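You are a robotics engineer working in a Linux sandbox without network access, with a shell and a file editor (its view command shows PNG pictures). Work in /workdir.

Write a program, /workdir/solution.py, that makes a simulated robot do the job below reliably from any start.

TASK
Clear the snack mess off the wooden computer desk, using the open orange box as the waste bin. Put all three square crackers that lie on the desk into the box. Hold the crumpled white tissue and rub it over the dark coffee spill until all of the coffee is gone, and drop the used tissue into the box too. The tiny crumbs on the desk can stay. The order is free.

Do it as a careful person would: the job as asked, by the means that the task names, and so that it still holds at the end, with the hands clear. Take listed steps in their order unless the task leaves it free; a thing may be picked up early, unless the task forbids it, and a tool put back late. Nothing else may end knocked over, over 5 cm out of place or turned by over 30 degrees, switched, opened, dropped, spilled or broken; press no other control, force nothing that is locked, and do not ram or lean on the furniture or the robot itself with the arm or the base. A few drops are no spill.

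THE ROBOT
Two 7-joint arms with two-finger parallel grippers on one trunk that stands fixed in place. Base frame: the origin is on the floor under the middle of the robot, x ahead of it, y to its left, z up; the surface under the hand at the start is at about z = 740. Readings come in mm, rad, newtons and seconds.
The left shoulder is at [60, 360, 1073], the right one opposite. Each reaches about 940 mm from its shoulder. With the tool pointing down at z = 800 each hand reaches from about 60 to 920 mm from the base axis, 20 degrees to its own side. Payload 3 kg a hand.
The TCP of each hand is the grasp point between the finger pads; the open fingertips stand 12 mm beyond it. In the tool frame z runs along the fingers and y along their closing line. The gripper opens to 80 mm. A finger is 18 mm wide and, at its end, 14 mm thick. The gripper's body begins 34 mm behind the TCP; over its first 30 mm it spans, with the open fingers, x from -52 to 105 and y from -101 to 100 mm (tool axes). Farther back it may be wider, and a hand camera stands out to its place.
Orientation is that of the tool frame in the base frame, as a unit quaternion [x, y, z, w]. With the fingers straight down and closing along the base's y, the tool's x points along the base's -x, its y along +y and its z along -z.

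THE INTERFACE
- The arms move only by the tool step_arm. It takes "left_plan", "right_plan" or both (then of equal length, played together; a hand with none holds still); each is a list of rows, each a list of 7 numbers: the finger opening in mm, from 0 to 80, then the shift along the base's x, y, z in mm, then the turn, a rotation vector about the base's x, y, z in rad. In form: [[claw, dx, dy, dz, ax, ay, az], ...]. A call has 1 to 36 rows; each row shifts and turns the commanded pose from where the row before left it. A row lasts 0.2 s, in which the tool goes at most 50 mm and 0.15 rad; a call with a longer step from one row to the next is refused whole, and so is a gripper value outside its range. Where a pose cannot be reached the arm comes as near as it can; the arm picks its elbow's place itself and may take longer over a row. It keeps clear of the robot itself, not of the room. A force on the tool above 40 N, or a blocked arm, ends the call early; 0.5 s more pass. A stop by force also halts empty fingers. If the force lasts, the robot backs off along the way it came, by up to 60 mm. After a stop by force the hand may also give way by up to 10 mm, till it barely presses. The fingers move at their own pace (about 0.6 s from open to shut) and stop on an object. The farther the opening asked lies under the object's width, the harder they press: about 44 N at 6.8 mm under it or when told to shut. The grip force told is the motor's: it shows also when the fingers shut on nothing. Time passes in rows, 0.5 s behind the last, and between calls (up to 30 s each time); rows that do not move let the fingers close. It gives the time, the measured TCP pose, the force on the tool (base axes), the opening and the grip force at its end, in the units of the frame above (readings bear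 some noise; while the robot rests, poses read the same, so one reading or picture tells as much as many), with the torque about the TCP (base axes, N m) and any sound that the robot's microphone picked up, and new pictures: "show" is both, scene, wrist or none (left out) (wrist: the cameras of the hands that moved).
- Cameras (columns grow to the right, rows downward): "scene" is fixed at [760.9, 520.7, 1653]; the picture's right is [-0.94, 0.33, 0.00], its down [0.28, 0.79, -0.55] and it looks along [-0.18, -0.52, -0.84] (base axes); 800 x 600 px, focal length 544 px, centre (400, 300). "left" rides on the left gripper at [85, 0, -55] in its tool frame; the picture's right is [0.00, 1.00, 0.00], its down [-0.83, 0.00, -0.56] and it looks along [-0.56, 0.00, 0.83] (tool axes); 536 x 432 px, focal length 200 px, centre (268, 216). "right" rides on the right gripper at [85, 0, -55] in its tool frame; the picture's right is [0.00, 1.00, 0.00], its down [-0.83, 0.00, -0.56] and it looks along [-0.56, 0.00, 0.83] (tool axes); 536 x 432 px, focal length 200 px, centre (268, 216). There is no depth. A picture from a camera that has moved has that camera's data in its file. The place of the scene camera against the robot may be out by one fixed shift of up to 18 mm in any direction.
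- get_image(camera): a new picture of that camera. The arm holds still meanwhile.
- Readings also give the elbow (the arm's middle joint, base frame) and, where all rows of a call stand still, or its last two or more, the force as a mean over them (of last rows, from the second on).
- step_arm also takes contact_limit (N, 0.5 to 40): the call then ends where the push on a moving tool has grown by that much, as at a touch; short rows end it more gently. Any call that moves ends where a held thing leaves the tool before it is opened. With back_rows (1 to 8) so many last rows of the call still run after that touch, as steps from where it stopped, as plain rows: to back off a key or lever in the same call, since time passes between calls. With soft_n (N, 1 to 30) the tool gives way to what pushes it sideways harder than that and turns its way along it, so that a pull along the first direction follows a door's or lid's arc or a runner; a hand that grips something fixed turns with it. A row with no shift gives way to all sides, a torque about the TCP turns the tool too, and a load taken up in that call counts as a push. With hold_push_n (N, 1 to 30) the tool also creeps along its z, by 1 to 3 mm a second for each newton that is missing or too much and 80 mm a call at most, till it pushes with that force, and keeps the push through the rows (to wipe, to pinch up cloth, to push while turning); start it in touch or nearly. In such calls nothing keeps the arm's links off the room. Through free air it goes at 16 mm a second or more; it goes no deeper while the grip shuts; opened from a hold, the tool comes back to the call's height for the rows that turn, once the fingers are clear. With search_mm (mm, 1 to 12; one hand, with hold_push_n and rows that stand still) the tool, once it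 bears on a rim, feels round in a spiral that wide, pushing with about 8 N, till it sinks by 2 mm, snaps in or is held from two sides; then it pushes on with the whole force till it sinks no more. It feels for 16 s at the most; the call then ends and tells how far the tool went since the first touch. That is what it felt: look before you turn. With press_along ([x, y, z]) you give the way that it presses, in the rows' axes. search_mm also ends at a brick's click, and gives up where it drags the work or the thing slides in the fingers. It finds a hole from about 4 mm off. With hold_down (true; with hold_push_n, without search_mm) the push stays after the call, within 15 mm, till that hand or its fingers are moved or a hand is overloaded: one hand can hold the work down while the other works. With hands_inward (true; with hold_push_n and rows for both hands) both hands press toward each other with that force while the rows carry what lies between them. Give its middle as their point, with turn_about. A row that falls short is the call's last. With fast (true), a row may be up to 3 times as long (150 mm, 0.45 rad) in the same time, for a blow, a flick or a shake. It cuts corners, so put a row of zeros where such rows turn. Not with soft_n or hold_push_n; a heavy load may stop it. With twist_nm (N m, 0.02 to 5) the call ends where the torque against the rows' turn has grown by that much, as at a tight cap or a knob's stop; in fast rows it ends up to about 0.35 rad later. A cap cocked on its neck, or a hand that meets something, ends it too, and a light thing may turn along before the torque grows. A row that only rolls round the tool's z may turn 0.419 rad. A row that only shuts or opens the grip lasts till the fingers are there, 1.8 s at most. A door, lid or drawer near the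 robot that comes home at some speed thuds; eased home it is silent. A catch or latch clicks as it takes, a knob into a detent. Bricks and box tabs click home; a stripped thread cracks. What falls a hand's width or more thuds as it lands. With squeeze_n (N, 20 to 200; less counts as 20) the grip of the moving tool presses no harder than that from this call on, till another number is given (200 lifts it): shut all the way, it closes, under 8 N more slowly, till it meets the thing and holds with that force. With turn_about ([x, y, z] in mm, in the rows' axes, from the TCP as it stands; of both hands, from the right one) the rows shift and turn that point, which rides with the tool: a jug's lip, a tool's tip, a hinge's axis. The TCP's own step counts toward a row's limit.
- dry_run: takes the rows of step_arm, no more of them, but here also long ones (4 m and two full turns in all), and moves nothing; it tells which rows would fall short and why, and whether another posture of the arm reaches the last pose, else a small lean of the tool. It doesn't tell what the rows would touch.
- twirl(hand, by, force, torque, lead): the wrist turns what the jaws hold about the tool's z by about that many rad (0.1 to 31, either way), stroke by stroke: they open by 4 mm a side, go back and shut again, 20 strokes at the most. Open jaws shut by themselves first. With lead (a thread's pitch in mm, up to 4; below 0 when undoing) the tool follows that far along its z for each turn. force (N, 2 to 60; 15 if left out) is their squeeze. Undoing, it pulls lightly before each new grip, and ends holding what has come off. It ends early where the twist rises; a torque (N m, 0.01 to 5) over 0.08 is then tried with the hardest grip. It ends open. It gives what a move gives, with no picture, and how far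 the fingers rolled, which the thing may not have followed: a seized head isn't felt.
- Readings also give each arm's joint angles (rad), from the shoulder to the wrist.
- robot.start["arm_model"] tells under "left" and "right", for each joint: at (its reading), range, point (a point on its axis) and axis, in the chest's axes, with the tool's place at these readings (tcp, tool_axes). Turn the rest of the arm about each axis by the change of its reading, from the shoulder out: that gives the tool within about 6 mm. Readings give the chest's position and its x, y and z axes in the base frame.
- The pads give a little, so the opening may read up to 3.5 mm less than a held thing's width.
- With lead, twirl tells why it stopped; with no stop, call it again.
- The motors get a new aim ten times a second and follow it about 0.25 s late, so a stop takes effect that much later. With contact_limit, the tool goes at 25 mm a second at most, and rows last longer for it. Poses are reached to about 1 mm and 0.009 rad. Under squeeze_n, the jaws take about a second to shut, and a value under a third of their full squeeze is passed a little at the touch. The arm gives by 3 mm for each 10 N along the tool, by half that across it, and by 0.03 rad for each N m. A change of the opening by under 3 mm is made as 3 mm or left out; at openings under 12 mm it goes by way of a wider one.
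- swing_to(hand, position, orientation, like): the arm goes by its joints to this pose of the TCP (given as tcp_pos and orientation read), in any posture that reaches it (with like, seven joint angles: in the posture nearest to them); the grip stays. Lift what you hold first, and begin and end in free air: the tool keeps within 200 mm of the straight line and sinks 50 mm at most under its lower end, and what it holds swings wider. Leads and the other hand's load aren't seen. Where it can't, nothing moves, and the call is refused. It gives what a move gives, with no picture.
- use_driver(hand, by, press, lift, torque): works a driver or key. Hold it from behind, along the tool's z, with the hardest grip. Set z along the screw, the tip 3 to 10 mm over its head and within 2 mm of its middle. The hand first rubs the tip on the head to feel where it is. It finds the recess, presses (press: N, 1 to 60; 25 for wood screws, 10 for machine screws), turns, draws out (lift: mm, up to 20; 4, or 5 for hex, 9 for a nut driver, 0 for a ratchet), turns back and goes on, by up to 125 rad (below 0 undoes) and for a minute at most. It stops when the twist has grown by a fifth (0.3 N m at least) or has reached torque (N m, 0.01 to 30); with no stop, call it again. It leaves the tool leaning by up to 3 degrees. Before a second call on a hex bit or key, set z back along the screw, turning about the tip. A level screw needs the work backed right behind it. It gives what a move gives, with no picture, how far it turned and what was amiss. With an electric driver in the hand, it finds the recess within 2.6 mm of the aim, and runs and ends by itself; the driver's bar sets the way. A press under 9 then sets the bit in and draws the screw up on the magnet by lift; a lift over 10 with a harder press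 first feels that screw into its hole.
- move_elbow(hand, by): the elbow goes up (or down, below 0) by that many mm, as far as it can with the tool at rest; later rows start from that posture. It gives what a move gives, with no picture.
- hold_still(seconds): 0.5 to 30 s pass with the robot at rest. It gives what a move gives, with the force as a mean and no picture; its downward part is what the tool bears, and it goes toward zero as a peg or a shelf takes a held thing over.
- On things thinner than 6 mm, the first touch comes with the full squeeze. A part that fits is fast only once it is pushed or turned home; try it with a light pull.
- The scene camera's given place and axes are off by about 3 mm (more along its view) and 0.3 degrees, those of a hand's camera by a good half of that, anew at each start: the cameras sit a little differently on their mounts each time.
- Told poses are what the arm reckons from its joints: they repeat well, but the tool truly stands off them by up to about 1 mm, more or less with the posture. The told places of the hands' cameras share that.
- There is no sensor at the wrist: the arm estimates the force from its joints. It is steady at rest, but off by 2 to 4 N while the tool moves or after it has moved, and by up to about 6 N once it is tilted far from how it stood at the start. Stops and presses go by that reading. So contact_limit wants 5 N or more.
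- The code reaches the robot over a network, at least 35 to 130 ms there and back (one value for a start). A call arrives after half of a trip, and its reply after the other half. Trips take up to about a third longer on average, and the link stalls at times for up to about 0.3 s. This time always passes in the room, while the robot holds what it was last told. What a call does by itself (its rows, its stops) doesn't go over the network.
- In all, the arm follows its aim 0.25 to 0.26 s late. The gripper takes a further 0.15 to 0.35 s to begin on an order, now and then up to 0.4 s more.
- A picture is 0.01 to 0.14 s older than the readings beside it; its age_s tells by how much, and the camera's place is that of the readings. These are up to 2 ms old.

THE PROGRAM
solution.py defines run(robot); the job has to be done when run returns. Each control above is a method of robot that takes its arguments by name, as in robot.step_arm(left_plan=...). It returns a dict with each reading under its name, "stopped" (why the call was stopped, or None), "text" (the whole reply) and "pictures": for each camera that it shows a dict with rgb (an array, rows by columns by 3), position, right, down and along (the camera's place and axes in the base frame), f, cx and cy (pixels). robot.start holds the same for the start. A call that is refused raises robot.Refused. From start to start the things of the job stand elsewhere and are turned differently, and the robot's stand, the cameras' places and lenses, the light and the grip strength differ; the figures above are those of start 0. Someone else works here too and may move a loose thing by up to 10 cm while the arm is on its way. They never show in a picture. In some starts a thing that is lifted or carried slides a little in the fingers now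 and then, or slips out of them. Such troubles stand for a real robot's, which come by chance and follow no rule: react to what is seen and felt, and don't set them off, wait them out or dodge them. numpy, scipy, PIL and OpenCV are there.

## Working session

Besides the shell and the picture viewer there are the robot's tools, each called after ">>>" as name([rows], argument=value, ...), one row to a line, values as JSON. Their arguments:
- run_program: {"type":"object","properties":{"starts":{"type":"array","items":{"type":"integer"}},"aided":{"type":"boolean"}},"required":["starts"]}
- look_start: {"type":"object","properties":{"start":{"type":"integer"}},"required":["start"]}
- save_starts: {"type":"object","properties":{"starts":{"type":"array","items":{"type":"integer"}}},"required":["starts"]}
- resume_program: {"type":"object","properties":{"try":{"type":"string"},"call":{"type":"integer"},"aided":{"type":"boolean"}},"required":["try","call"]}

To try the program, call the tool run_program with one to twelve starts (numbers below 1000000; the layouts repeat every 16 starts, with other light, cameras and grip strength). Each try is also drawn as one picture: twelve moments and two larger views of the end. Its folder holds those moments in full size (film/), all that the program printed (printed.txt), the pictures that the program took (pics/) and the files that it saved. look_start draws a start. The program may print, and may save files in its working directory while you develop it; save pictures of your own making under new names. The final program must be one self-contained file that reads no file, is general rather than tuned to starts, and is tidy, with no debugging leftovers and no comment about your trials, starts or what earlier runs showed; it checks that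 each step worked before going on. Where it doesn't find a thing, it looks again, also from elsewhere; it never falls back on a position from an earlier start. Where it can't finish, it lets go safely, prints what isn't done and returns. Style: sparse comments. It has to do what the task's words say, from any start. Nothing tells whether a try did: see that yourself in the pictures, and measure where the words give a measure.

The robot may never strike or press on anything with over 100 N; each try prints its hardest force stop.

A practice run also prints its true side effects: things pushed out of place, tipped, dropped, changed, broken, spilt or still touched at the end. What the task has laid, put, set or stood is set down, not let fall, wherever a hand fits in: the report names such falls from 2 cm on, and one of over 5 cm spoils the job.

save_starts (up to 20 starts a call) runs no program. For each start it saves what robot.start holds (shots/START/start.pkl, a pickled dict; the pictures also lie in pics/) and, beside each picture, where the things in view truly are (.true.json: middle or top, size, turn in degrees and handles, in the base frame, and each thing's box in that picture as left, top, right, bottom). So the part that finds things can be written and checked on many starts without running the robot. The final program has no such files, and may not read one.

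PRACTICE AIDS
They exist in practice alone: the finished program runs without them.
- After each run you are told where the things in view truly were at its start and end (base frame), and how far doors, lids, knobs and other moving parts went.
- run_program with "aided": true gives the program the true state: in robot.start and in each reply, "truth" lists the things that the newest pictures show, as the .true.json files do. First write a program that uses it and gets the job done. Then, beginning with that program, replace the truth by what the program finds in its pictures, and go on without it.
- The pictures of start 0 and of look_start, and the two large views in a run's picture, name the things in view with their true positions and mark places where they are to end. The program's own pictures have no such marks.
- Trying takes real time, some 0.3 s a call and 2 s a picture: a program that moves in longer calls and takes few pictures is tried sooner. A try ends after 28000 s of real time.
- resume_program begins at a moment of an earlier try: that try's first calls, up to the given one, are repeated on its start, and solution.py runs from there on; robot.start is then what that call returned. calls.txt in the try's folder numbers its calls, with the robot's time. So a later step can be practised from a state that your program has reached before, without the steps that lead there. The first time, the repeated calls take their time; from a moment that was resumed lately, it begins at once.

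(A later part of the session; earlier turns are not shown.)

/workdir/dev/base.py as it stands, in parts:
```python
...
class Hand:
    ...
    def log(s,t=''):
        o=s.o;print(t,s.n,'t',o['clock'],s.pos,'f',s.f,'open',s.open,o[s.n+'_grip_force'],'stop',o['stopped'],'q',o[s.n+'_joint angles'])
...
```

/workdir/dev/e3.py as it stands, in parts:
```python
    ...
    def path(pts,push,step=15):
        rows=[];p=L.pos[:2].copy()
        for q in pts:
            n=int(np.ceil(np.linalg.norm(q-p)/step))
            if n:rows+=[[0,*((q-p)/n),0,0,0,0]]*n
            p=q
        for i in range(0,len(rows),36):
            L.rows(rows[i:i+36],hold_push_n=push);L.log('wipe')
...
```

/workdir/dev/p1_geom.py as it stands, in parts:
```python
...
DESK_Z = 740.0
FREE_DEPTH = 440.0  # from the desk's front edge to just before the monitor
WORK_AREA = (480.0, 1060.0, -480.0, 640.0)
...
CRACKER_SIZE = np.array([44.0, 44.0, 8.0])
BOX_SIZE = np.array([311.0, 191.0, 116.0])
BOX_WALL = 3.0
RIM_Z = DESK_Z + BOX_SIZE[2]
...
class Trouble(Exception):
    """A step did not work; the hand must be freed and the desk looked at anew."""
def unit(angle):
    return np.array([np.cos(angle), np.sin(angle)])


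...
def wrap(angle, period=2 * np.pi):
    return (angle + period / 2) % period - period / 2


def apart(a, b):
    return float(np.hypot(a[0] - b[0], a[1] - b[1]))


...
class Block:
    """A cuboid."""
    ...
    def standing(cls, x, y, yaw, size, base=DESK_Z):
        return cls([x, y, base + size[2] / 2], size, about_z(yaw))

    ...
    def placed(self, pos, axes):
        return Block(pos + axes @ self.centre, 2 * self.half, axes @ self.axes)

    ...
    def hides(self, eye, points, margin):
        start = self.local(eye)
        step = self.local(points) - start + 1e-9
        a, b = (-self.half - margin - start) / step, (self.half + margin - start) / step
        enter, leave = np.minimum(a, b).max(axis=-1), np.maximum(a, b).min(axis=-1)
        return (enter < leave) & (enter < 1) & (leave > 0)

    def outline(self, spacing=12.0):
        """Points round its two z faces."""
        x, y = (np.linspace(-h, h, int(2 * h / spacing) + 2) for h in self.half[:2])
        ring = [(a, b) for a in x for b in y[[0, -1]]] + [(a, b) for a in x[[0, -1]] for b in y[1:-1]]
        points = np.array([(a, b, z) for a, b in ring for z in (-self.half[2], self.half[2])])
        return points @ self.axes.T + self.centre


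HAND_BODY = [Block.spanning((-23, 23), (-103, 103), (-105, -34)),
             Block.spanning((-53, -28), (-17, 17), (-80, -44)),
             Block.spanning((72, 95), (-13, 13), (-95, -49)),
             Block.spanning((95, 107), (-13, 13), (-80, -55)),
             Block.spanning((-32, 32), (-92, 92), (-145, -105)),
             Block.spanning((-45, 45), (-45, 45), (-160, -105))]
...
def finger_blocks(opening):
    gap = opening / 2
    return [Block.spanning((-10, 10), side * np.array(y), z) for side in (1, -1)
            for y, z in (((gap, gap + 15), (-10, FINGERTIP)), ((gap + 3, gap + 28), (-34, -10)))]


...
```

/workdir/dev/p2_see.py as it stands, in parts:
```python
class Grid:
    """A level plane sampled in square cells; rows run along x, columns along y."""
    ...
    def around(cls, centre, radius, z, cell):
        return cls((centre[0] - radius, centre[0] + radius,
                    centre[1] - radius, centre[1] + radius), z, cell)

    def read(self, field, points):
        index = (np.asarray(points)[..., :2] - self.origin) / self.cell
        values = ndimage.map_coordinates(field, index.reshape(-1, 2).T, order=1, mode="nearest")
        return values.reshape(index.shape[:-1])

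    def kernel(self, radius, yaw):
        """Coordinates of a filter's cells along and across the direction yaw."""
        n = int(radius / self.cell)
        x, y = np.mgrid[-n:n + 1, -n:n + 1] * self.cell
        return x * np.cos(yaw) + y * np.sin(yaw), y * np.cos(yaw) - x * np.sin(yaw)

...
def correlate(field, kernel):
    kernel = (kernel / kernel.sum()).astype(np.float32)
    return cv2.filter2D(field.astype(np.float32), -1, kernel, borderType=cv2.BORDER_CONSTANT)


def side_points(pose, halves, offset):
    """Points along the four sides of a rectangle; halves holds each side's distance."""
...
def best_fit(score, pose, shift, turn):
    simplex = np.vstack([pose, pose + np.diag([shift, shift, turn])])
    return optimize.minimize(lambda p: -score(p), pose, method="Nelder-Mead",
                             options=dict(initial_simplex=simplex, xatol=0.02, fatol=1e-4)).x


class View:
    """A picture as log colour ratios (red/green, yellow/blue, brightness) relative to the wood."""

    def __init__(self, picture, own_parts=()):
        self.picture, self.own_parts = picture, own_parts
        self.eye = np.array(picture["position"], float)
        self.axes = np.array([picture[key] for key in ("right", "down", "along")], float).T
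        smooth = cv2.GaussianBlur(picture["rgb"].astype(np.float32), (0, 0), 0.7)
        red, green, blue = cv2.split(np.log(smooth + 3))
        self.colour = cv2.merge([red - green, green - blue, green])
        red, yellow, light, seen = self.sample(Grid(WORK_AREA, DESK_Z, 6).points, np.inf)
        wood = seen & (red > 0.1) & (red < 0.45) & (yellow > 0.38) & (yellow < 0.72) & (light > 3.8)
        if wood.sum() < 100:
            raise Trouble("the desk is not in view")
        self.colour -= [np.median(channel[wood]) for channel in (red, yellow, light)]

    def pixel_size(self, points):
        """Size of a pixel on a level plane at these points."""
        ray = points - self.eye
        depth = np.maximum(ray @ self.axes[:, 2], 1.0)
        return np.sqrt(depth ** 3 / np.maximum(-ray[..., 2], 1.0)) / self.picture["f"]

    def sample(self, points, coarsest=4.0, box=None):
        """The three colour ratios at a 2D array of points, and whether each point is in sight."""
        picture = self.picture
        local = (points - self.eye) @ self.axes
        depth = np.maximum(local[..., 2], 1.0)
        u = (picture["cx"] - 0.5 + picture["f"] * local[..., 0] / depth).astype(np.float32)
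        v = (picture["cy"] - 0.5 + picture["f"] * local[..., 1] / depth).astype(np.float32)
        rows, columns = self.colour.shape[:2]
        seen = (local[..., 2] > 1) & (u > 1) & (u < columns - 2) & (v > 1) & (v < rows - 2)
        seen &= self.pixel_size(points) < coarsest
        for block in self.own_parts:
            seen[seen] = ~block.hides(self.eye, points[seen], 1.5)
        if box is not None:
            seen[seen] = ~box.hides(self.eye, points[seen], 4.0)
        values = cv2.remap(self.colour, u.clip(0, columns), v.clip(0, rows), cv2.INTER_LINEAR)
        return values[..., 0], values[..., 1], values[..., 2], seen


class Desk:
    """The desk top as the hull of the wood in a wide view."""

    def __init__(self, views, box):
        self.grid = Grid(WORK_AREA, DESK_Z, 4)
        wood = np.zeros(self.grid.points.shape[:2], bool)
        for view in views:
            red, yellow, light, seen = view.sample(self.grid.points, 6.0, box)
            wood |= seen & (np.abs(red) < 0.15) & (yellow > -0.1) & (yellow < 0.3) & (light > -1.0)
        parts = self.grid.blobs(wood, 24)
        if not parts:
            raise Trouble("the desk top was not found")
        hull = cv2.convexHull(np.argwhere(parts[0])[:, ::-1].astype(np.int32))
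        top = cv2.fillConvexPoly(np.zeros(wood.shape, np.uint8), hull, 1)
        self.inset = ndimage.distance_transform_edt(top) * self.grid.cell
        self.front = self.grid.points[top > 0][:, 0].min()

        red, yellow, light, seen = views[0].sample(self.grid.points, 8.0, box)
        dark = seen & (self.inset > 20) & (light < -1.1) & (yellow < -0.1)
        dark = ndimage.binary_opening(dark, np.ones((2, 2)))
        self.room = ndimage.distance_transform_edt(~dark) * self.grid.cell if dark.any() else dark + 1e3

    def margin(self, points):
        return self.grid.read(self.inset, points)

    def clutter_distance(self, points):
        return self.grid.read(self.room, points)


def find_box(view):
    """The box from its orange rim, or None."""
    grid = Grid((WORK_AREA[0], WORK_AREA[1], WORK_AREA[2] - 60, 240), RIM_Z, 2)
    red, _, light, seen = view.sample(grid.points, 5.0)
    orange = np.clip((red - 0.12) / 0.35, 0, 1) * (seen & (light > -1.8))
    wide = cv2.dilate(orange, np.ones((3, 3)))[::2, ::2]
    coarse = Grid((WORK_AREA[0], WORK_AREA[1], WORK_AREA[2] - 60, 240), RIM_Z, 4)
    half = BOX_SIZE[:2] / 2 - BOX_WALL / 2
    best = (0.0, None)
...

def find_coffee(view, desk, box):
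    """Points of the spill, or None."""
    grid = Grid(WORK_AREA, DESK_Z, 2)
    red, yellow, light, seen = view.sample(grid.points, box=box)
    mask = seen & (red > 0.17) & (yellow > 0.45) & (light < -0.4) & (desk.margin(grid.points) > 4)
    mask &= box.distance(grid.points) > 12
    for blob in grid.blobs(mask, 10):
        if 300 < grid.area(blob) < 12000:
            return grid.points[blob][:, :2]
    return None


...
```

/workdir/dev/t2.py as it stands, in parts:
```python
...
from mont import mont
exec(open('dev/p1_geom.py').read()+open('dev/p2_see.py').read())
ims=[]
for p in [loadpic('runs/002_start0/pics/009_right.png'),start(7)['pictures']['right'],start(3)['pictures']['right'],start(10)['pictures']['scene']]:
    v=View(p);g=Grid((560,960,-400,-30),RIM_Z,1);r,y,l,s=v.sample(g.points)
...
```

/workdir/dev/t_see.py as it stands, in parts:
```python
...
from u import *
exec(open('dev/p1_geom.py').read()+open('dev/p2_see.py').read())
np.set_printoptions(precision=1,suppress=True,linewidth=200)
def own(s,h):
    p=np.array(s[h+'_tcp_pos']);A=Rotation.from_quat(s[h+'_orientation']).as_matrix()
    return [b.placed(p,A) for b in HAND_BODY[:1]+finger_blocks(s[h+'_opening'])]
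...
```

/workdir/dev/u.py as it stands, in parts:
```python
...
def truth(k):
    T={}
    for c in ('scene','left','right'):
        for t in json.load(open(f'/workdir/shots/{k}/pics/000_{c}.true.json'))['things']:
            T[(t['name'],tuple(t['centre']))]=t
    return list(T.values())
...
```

View /tmp/a.png

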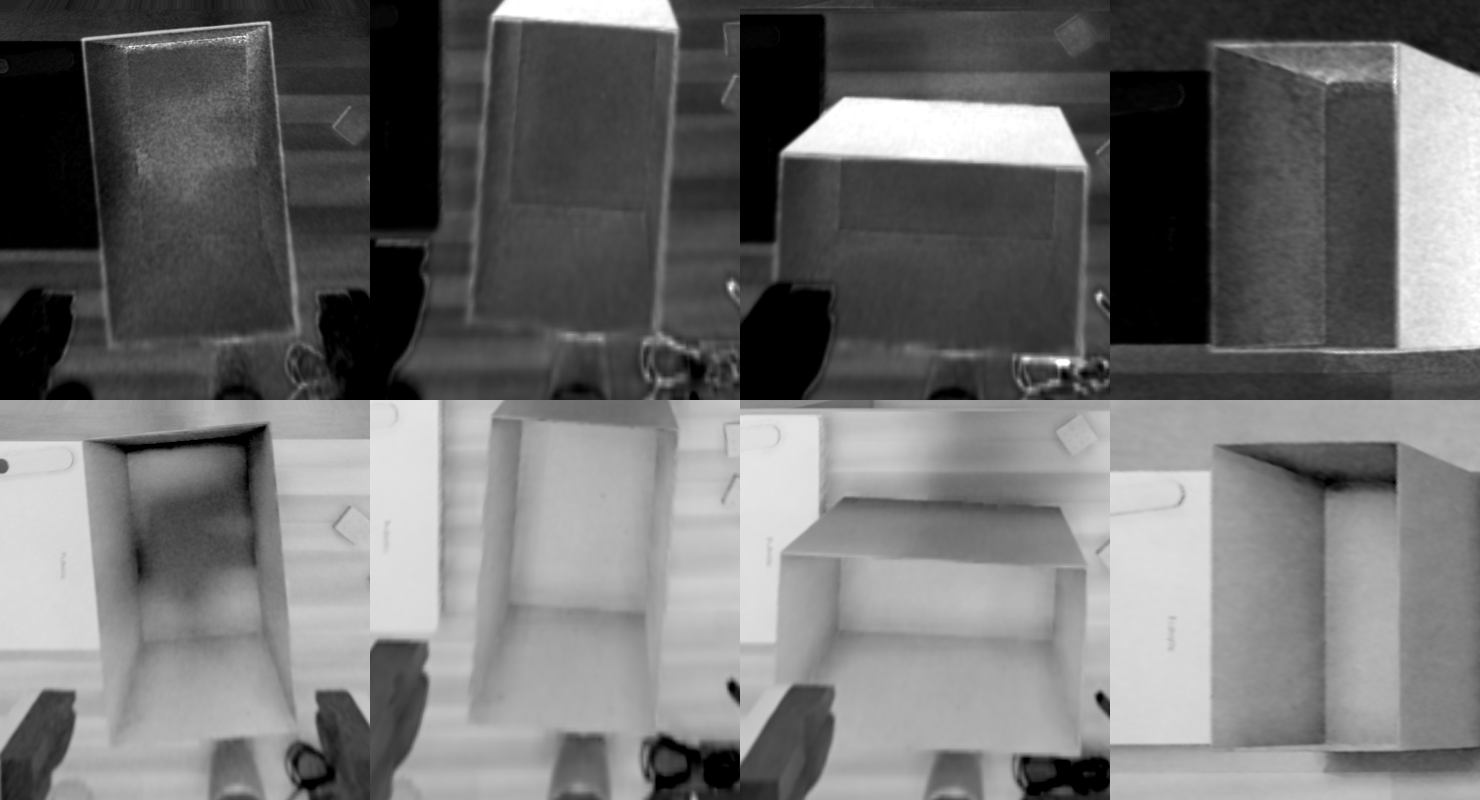

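```bash
cd /workdir; python3 - <<'E'
import re
s=open('dev/p2_see.py').read()
a=s.index('class View:');b=s.index('class Desk:')
s=s[:a]+'''class View:
    """A picture as log colour ratios (red/green, green/blue, brightness) relative to the wood."""

    def __init__(self, picture, own_parts=()):
        self.focal = float(picture["f"])
        self.middle = np.array([picture["cx"], picture["cy"]], np.float32) - 0.5
        self.eye = np.array(picture["position"], np.float32)
        self.axes = np.array([picture[key] for key in ("right", "down", "along")], np.float32).T
        smooth = cv2.GaussianBlur(picture["rgb"].astype(np.float32), (0, 0), 0.7)
        red, green, blue = cv2.split(np.log(smooth + 3))
        self.colour = cv2.merge([red - green, green - blue, green])
        clear = np.ones(red.shape, np.uint8)
        for block in own_parts:
            pixels, depth = self.project(block.outline())
            cv2.fillConvexPoly(clear, cv2.convexHull(pixels[depth > 15].astype(np.int32)), 0)
        self.clear = cv2.erode(clear, np.ones((7, 7)), borderValue=0)
        red, yellow, light, seen = self.sample(Grid(WORK_AREA, DESK_Z, 8).points, np.inf)
        wood = seen & (red > 0.1) & (red < 0.45) & (yellow > 0.38) & (yellow < 0.72) & (light > 3.8)
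        if wood.sum() < 50:
            raise Trouble("the desk is not in view")
        self.colour -= np.float32([np.median(channel[wood]) for channel in (red, yellow, light)])

    def project(self, points):
        local = (points.astype(np.float32) - self.eye) @ self.axes
        depth = np.maximum(local[..., 2], 1e-3)
        return (self.middle + self.focal * local[..., :2] / depth[..., None]).clip(-2000, 3000), depth

    def sample(self, points, coarsest=4.0, box=None):
        """The colour ratios at a 2D array of points, and where pixels under coarsest mm show them."""
        pixels, depth = self.project(points)
        pixel_size = np.sqrt(depth ** 3 / np.maximum(self.eye[2] - points[..., 2], 1e-3)) / self.focal
        seen = cv2.remap(self.clear, pixels, None, cv2.INTER_NEAREST) > 0
        seen &= (depth > 1) & (pixel_size < coarsest)
        if box is not None:
            seen[seen] = ~box.hides(self.eye, points[seen], 4.0)
        values = cv2.remap(self.colour, pixels, None, cv2.INTER_LINEAR)
        return values[..., 0], values[..., 1], values[..., 2], seen

    def shows(self, block, box):
        return bool(self.sample(block.outline()[None], 3.0, box)[3].all())


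'''+s[b:]
a=s.index('def find_box(');b=s.index('def find_coffee(')
s=s[:a]+'''def guess_box(view):
    """Where the rim's outline best matches what is orange."""
    area = (*WORK_AREA[:2], WORK_AREA[2] - 60, 240)
    red, _, light, seen = view.sample(Grid(area, RIM_Z, 2).points, 5.0)
    orange = np.clip(red / 0.3, 0, 1) * (seen & (light > -1.8))
    orange, grid = cv2.dilate(orange, np.ones((3, 3)))[::3, ::3], Grid(area, RIM_Z, 6)
    best, pose = -np.inf, None
    for yaw in np.radians(np.arange(0, 180, 3)):
        along, across = grid.kernel(192, yaw)
        outside = np.maximum(np.abs(along) - BOX_SIZE[0] / 2, np.abs(across) - BOX_SIZE[1] / 2)
        rim, inside = np.abs(outside + 1) < 4, np.abs(outside + 16) < 4
        match = correlate(orange, rim / rim.sum() - inside / inside.sum())
        cell = np.unravel_index(match.argmax(), match.shape)
        if match[cell] > best:
            best, pose = match[cell], np.array([*grid.points[cell][:2], yaw])
    return pose


def find_box(view):
    """The box from its orange rim, or None."""
    pose = guess_box(view)
    grid = Grid.around(pose, 200, RIM_Z, 1.5)
    red, _, light, seen = view.sample(grid.points, 5.0)
    red = np.clip(red, 0, 0.6) * (seen & (light > -1.8))
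    halves = np.tile(BOX_SIZE[:2] - BOX_WALL, 2) / 2
    for blur in (2.5, 0.7):
        field = cv2.GaussianBlur(red, (0, 0), blur)

        def contrast(p):
            return (grid.read(field, side_points(p, halves, 0.0))
                    - grid.read(field, side_points(p, halves, -3.0 - 2.5 * blur)))
        pose = best_fit(lambda p: np.tanh(contrast(p) / 0.15).mean(), pose, 3.0, 0.02)
    in_sight = grid.read(seen.astype(float), side_points(pose, halves, -3.0)) > 0.99
    found = (in_sight & (contrast(pose) > 0.04)).sum(axis=1)
    if (found >= 8).sum() < 3 or found.sum() < 0.7 * in_sight.sum() or contrast(pose)[in_sight].mean() < 0.08:
        return None
    return Block.standing(*pose, BOX_SIZE)


def square_scores(grid, field, usable):
    """How much a cracker-sized square at each cell stands out from all its four sides."""
    half, usable = CRACKER_SIZE[0] / 2, usable.astype(np.float32)

    def mean(kernel):
        cover = correlate(usable, kernel / kernel.sum())
        return correlate(field * usable, kernel / kernel.sum()) / np.maximum(cover, 0.2), cover

    scores = []
    for yaw in np.radians(np.arange(0, 90, 15)):
        a, b = grid.kernel(42, yaw)
        quarters = [mean((np.abs(a - i * half / 2) < half / 2 - 1) & (np.abs(b - j * half / 2) < half / 2 - 1))
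                    for i in (1, -1) for j in (1, -1)]
        inside, cover = np.array(quarters).swapaxes(0, 1)
        strips = np.sort([mean((np.abs(n - half - 8) < 4) & (np.abs(t) < half - 2))[0]
                          for n, t in ((a, b), (-a, b), (b, a), (-b, a))], axis=0)
        score = (inside.min(axis=0) + inside.mean(axis=0)) / 2 - 0.65 * strips[2] - 0.35 * strips[3]
        scores.append(score * (cover.min(axis=0) > 0.7))
    return np.max(scores, axis=0)


def find_squares(view, grid, measure, threshold):
    """The crackers in a grid; measure(points) gives a field that is high on them, and where it holds."""
    score, found = square_scores(grid, *measure(grid.points)), []
    while score.max() > threshold:
        spot = grid.points[np.unravel_index(score.argmax(), score.shape)]
        score[np.linalg.norm(grid.points - spot, axis=-1) < 40] = 0
        near = Grid.around(spot, 48, spot[2], 1)
        field, usable = measure(near.points)
        field = cv2.GaussianBlur((field * usable).astype(np.float32), (0, 0), 1.3)
        # Seen at a slant, the cracker's sides widen its outline.
        slant = (view.eye - spot)[:2] / (view.eye - spot)[2] * CRACKER_SIZE[2] / 2

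        def edges(p):
            halves = [CRACKER_SIZE[0] / 2 + abs(unit(p[2] + i * np.pi / 2) @ slant) for i in range(4)]
            return (near.read(field, side_points(p, halves, -2.5))
                    - near.read(field, side_points(p, halves, 2.5))).mean()
        start = max((np.array([*spot[:2], yaw]) for yaw in np.radians(np.arange(0, 90, 10))), key=edges)
        pose = best_fit(edges, start, 2.0, 0.08)
        if edges(pose) > 0.7 * threshold:
            found.append(Block.standing(*pose, CRACKER_SIZE))
    return found


def find_crackers(view, desk, box):
    """Crackers are a little yellower than any plank."""
    def measure(points):
        red, yellow, light, seen = view.sample(points, box=box)
        wet = ndimage.binary_dilation((red > 0.3) | (yellow > 0.62))
        usable = seen & ~wet & (light > -1.6) & (yellow > -0.16) & (desk.margin(points) > 0)
        return np.clip(yellow - 0.4 * red, -0.04, 0.2), usable
    area = (desk.front - 20, desk.front + FREE_DEPTH - 20, *WORK_AREA[2:])
    return find_squares(view, Grid(area, DESK_Z + CRACKER_SIZE[2] / 2, 3), measure, 0.07)


'''+s[b:]
s=s.replace('''    kernel = (kernel / kernel.sum()).astype(np.float32)
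    return cv2.filter2D(field.astype(np.float32), -1, kernel, borderType=cv2.BORDER_CONSTANT)''','''    return cv2.filter2D(field.astype(np.float32), -1, kernel.astype(np.float32),
                        borderType=cv2.BORDER_CONSTANT)''')
s=s.replace('xatol=0.02, fatol=1e-4','xatol=0.05, fatol=1e-3')
open('dev/p2_see.py','w').write(s)
E
python3 dev/t_see.py 0 48 > /tmp/o; head -12 /tmp/o; echo; grep -c 'r box --' /tmp/o;grep -c 's box --' /tmp/o; grep FALSE /tmp/o; grep -o 'r box [^ ]*' /tmp/o | cut -c7- | tr '\n' ' ';echo; grep -o 'l box [^ ]*' /tmp/o | cut -c7- | tr '\n' ' ';echo; grep -o 's box [^ ]*' /tmp/o | cut -c7- | tr '\n' ' '
```

```text
0 front -140 | l box -- cr 2/0 3/-1 4/-0 cof 19 tis 1 | r box -- cr 4/0 3/-2 3/-3 | s box 12/1.5 cr 13/0 13/0 15/-0 cof 12 tis 15 1.6s
1 front -138 | l box -- cr 3/3 3/-3 2/-1 cof 17 tis 1 | r box -- cr 5/-1 3/10 3/-0 | s box 9/0.2 cr 10/-1 10/-0 12/0 cof 10 tis 9 1.5s
2 front -136 | l box -- cr 4/0 4/2 7/5 cof 20 tis 2 | r box -- cr 1/1 3/-0 0/-0 | s box -- cr 9/1 9/1 12/1 cof 6 tis 10 1.5s
3 front -136 | l box -- cr 4/1 3/0 1/-0 cof 19 tis 3 | r box 1/-0.5 cr 1/1 2/-0 2/-3 | s box 13/0.4 cr 10/1 10/-1 10/0 cof 22 tis 11 1.6s
4 front -132 | l box -- cr 3/-1 4/4 3/0 cof 20 tis 1 | r box 2/-0.1 cr 2/-1 2/-0 3/1 | s box 4/0.7 cr 8/-0 7/-0 6/0 cof 11 tis 15 1.4s
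5 front -136 | l box -- cr 2/-0 3/-1 4/-2 cof 15 tis 4 | r box 2/-0.0 cr 1/0 1/-0 3/-1 | s box 10/0.0 cr 12/-0 11/1 15/1 cof 21 tis 13 1.4s
6 front -144 | l box -- cr 7/1 9/-0 8/-0 cof 14 tis 8 | r box -- cr 0/-1 1/0 1/-3 | s box 7/1.0 cr 5/0 4/-1 4/0 cof 19 tis 2 1.4s
7 front -136 | l box -- cr 4/-1 4/-1 2/0 cof 20 tis 1 | r box 1/-0.3 cr 1/-1 3/0 2/2 | s box -- cr 7/0 7/-1 6/1 cof 26 tis 3 1.3s
8 front -132 | l box -- cr 1/0 1/2 1/-0 cof 18 tis 2 | r box 2/0.3 cr 5/-0 4/0 7/2 | s box 4/-0.6 cr 6/0 5/1 7/-0 cof 13 tis 7 1.3s
9 front -140 | l box -- cr 4/-0 2/-1 3/3 cof 21 tis 3 | r box 1/0.0 cr 12/-2 2/-3 5/1 | s box -- cr 8/-1 11/0 10/-0 cof 27 tis 10 1.4s
10 front -132 | l box -- cr 2/-0 2/1 1/-1 cof 16 tis 2 | r box -- cr 1/-0 2/0 1/-1 | s box -- cr 8/-1 7/1 7/-1 cof 12 tis 10 1.3s
11 front -148 | l box -- cr 3/2 4/-1 cof 16 tis 4 | r box -- cr 2/0 2/1 5/-1 | s box 17/-0.0 cr 20/-2 17/0 16/0 cof 15 tis 16 1.4s

26
17
-- -- -- 1/-0.5 2/-0.1 2/-0.0 -- 1/-0.3 2/0.3 1/0.0 -- -- -- 5/0.0 -- 3/-0.1 -- -- -- -- -- 1/0.2 2/-0.0 4/0.2 2/0.1 -- 2/0.1 1/0.3 2/-0.2 2/0.2 -- -- -- -- -- -- -- -- 1/0.0 -- 1/-0.3 3/0.2 3/-0.4 3/-0.1 -- -- -- 3/0.0 
-- -- -- -- -- -- -- -- -- -- -- -- -- -- -- -- -- -- -- -- -- -- -- -- -- -- -- -- -- -- -- -- -- -- -- -- -- -- -- -- -- -- -- -- -- -- -- -- 
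12/1.5 9/0.2 -- 13/0.4 4/0.7 10/0.0 7/1.0 -- 4/-0.6 -- -- 17/-0.0 7/0.0 12/0.0 -- 8/-0.1 -- 12/-0.3 17/-0.7 3/0.5 5/-0.3 -- -- 3/-1.0 -- -- -- -- -- 18/0.6 7/0.0 -- 11/0.3 13/0.2 11/0.0 11/0.4 11/-0.2 13/-0.8 15/-0.8 -- -- 6/-0.6 -- 6/-0.1 5/-0.1 3/0.1 9/0.3 21/0.0 
```

```bash
cd /workdir; cat > dev/t3.py <<'E'
import sys,time;sys.path.insert(0,'dev')
from u import *
exec(open('dev/p1_geom.py').read()+open('dev/p2_see.py').read().replace("    if (found >= 8)","    global DBG;DBG=(found,in_sight.sum(1),np.median(contrast(pose),axis=1).round(2))\n    if (found >= 8)"))
def own(s,h):
    p=np.array(s[h+'_tcp_pos']);A=Rotation.from_quat(s[h+'_orientation']).as_matrix()
    return [b.placed(p,A) for b in HAND_BODY[:1]+finger_blocks(s[h+'_opening'])]
for k in range(20):
    s=start(k);T=truth(k)
    b=[t for t in T if 'box' in t['name']][0];o=str(k)
    for c in('right','scene'):
        v=View(s['pictures'][c],own(s,c) if c!='scene' else ())
        g=guess_box(v)
        if find_box(v) is None:o+=f" {c} {apart(g,b['centre']):.0f}/{np.degrees(wrap(g[2]-np.radians(b['yaw']),np.pi)):.0f} "+' '.join(map(str,DBG))
    print(o)
E
python3 dev/t3.py
```

```text
0 right 0/1 [ 3 39 40  9] [40 40 40 40] [0.02 0.09 0.24 0.01]
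1 right 5/-1 [ 4 27 40 14] [40 40 40 40] [0.03 0.05 0.2  0.03]
2 right 3/1 [40  8  0 36] [40 33 33 40] [0.25 0.01 0.01 0.07] scene 8/1 [39  0 26 34] [40 40 40 40] [0.09 0.01 0.19 0.18]
3
4
5
6 right 1/0 [ 7 26 40 32] [40 40 40 40] [0.03 0.07 0.18 0.08]
7 scene 10/1 [40  1  0 40] [40 40 40 40] [0.09 0.   0.   0.2 ]
8
9 scene 18/0 [34 40 32  0] [40 40 40 40] [ 0.31  0.15  0.06 -0.  ]
10 right 2/0 [18 28 40 21] [40 40 40 40] [0.04 0.05 0.24 0.04] scene 4/0 [36 38 29  0] [40 40 40 40] [0.08 0.2  0.05 0.01]
11 right 2/-1 [ 0 40 40 14] [40 40 40 40] [0.02 0.2  0.25 0.03]
12 right 5/-1 [ 2 40 40 10] [40 40 40 40] [0.02 0.1  0.24 0.02]
13
14 right 4/-1 [40 40  5  0] [40 40 40 40] [ 0.07  0.25 -0.    0.02] scene 9/-1 [40 29  0 40] [40 40 40 40] [0.13 0.05 0.   0.37]
15
16 right 6/1 [17 40 40  0] [40 40 40 40] [-0.    0.1   0.22 -0.01] scene 12/1 [28 36 20  0] [40 40 40 40] [0.05 0.18 0.04 0.  ]
17 right 4/-1 [20  3 40 19] [40 40 40 40] [0.04 0.03 0.19 0.04]
18 right 4/1 [40 27  0 40] [40 39 40 40] [0.22 0.05 0.   0.06]
19 right 8/0 [40 40 23  0] [40 40 40 40] [0.06 0.19 0.05 0.02]
```

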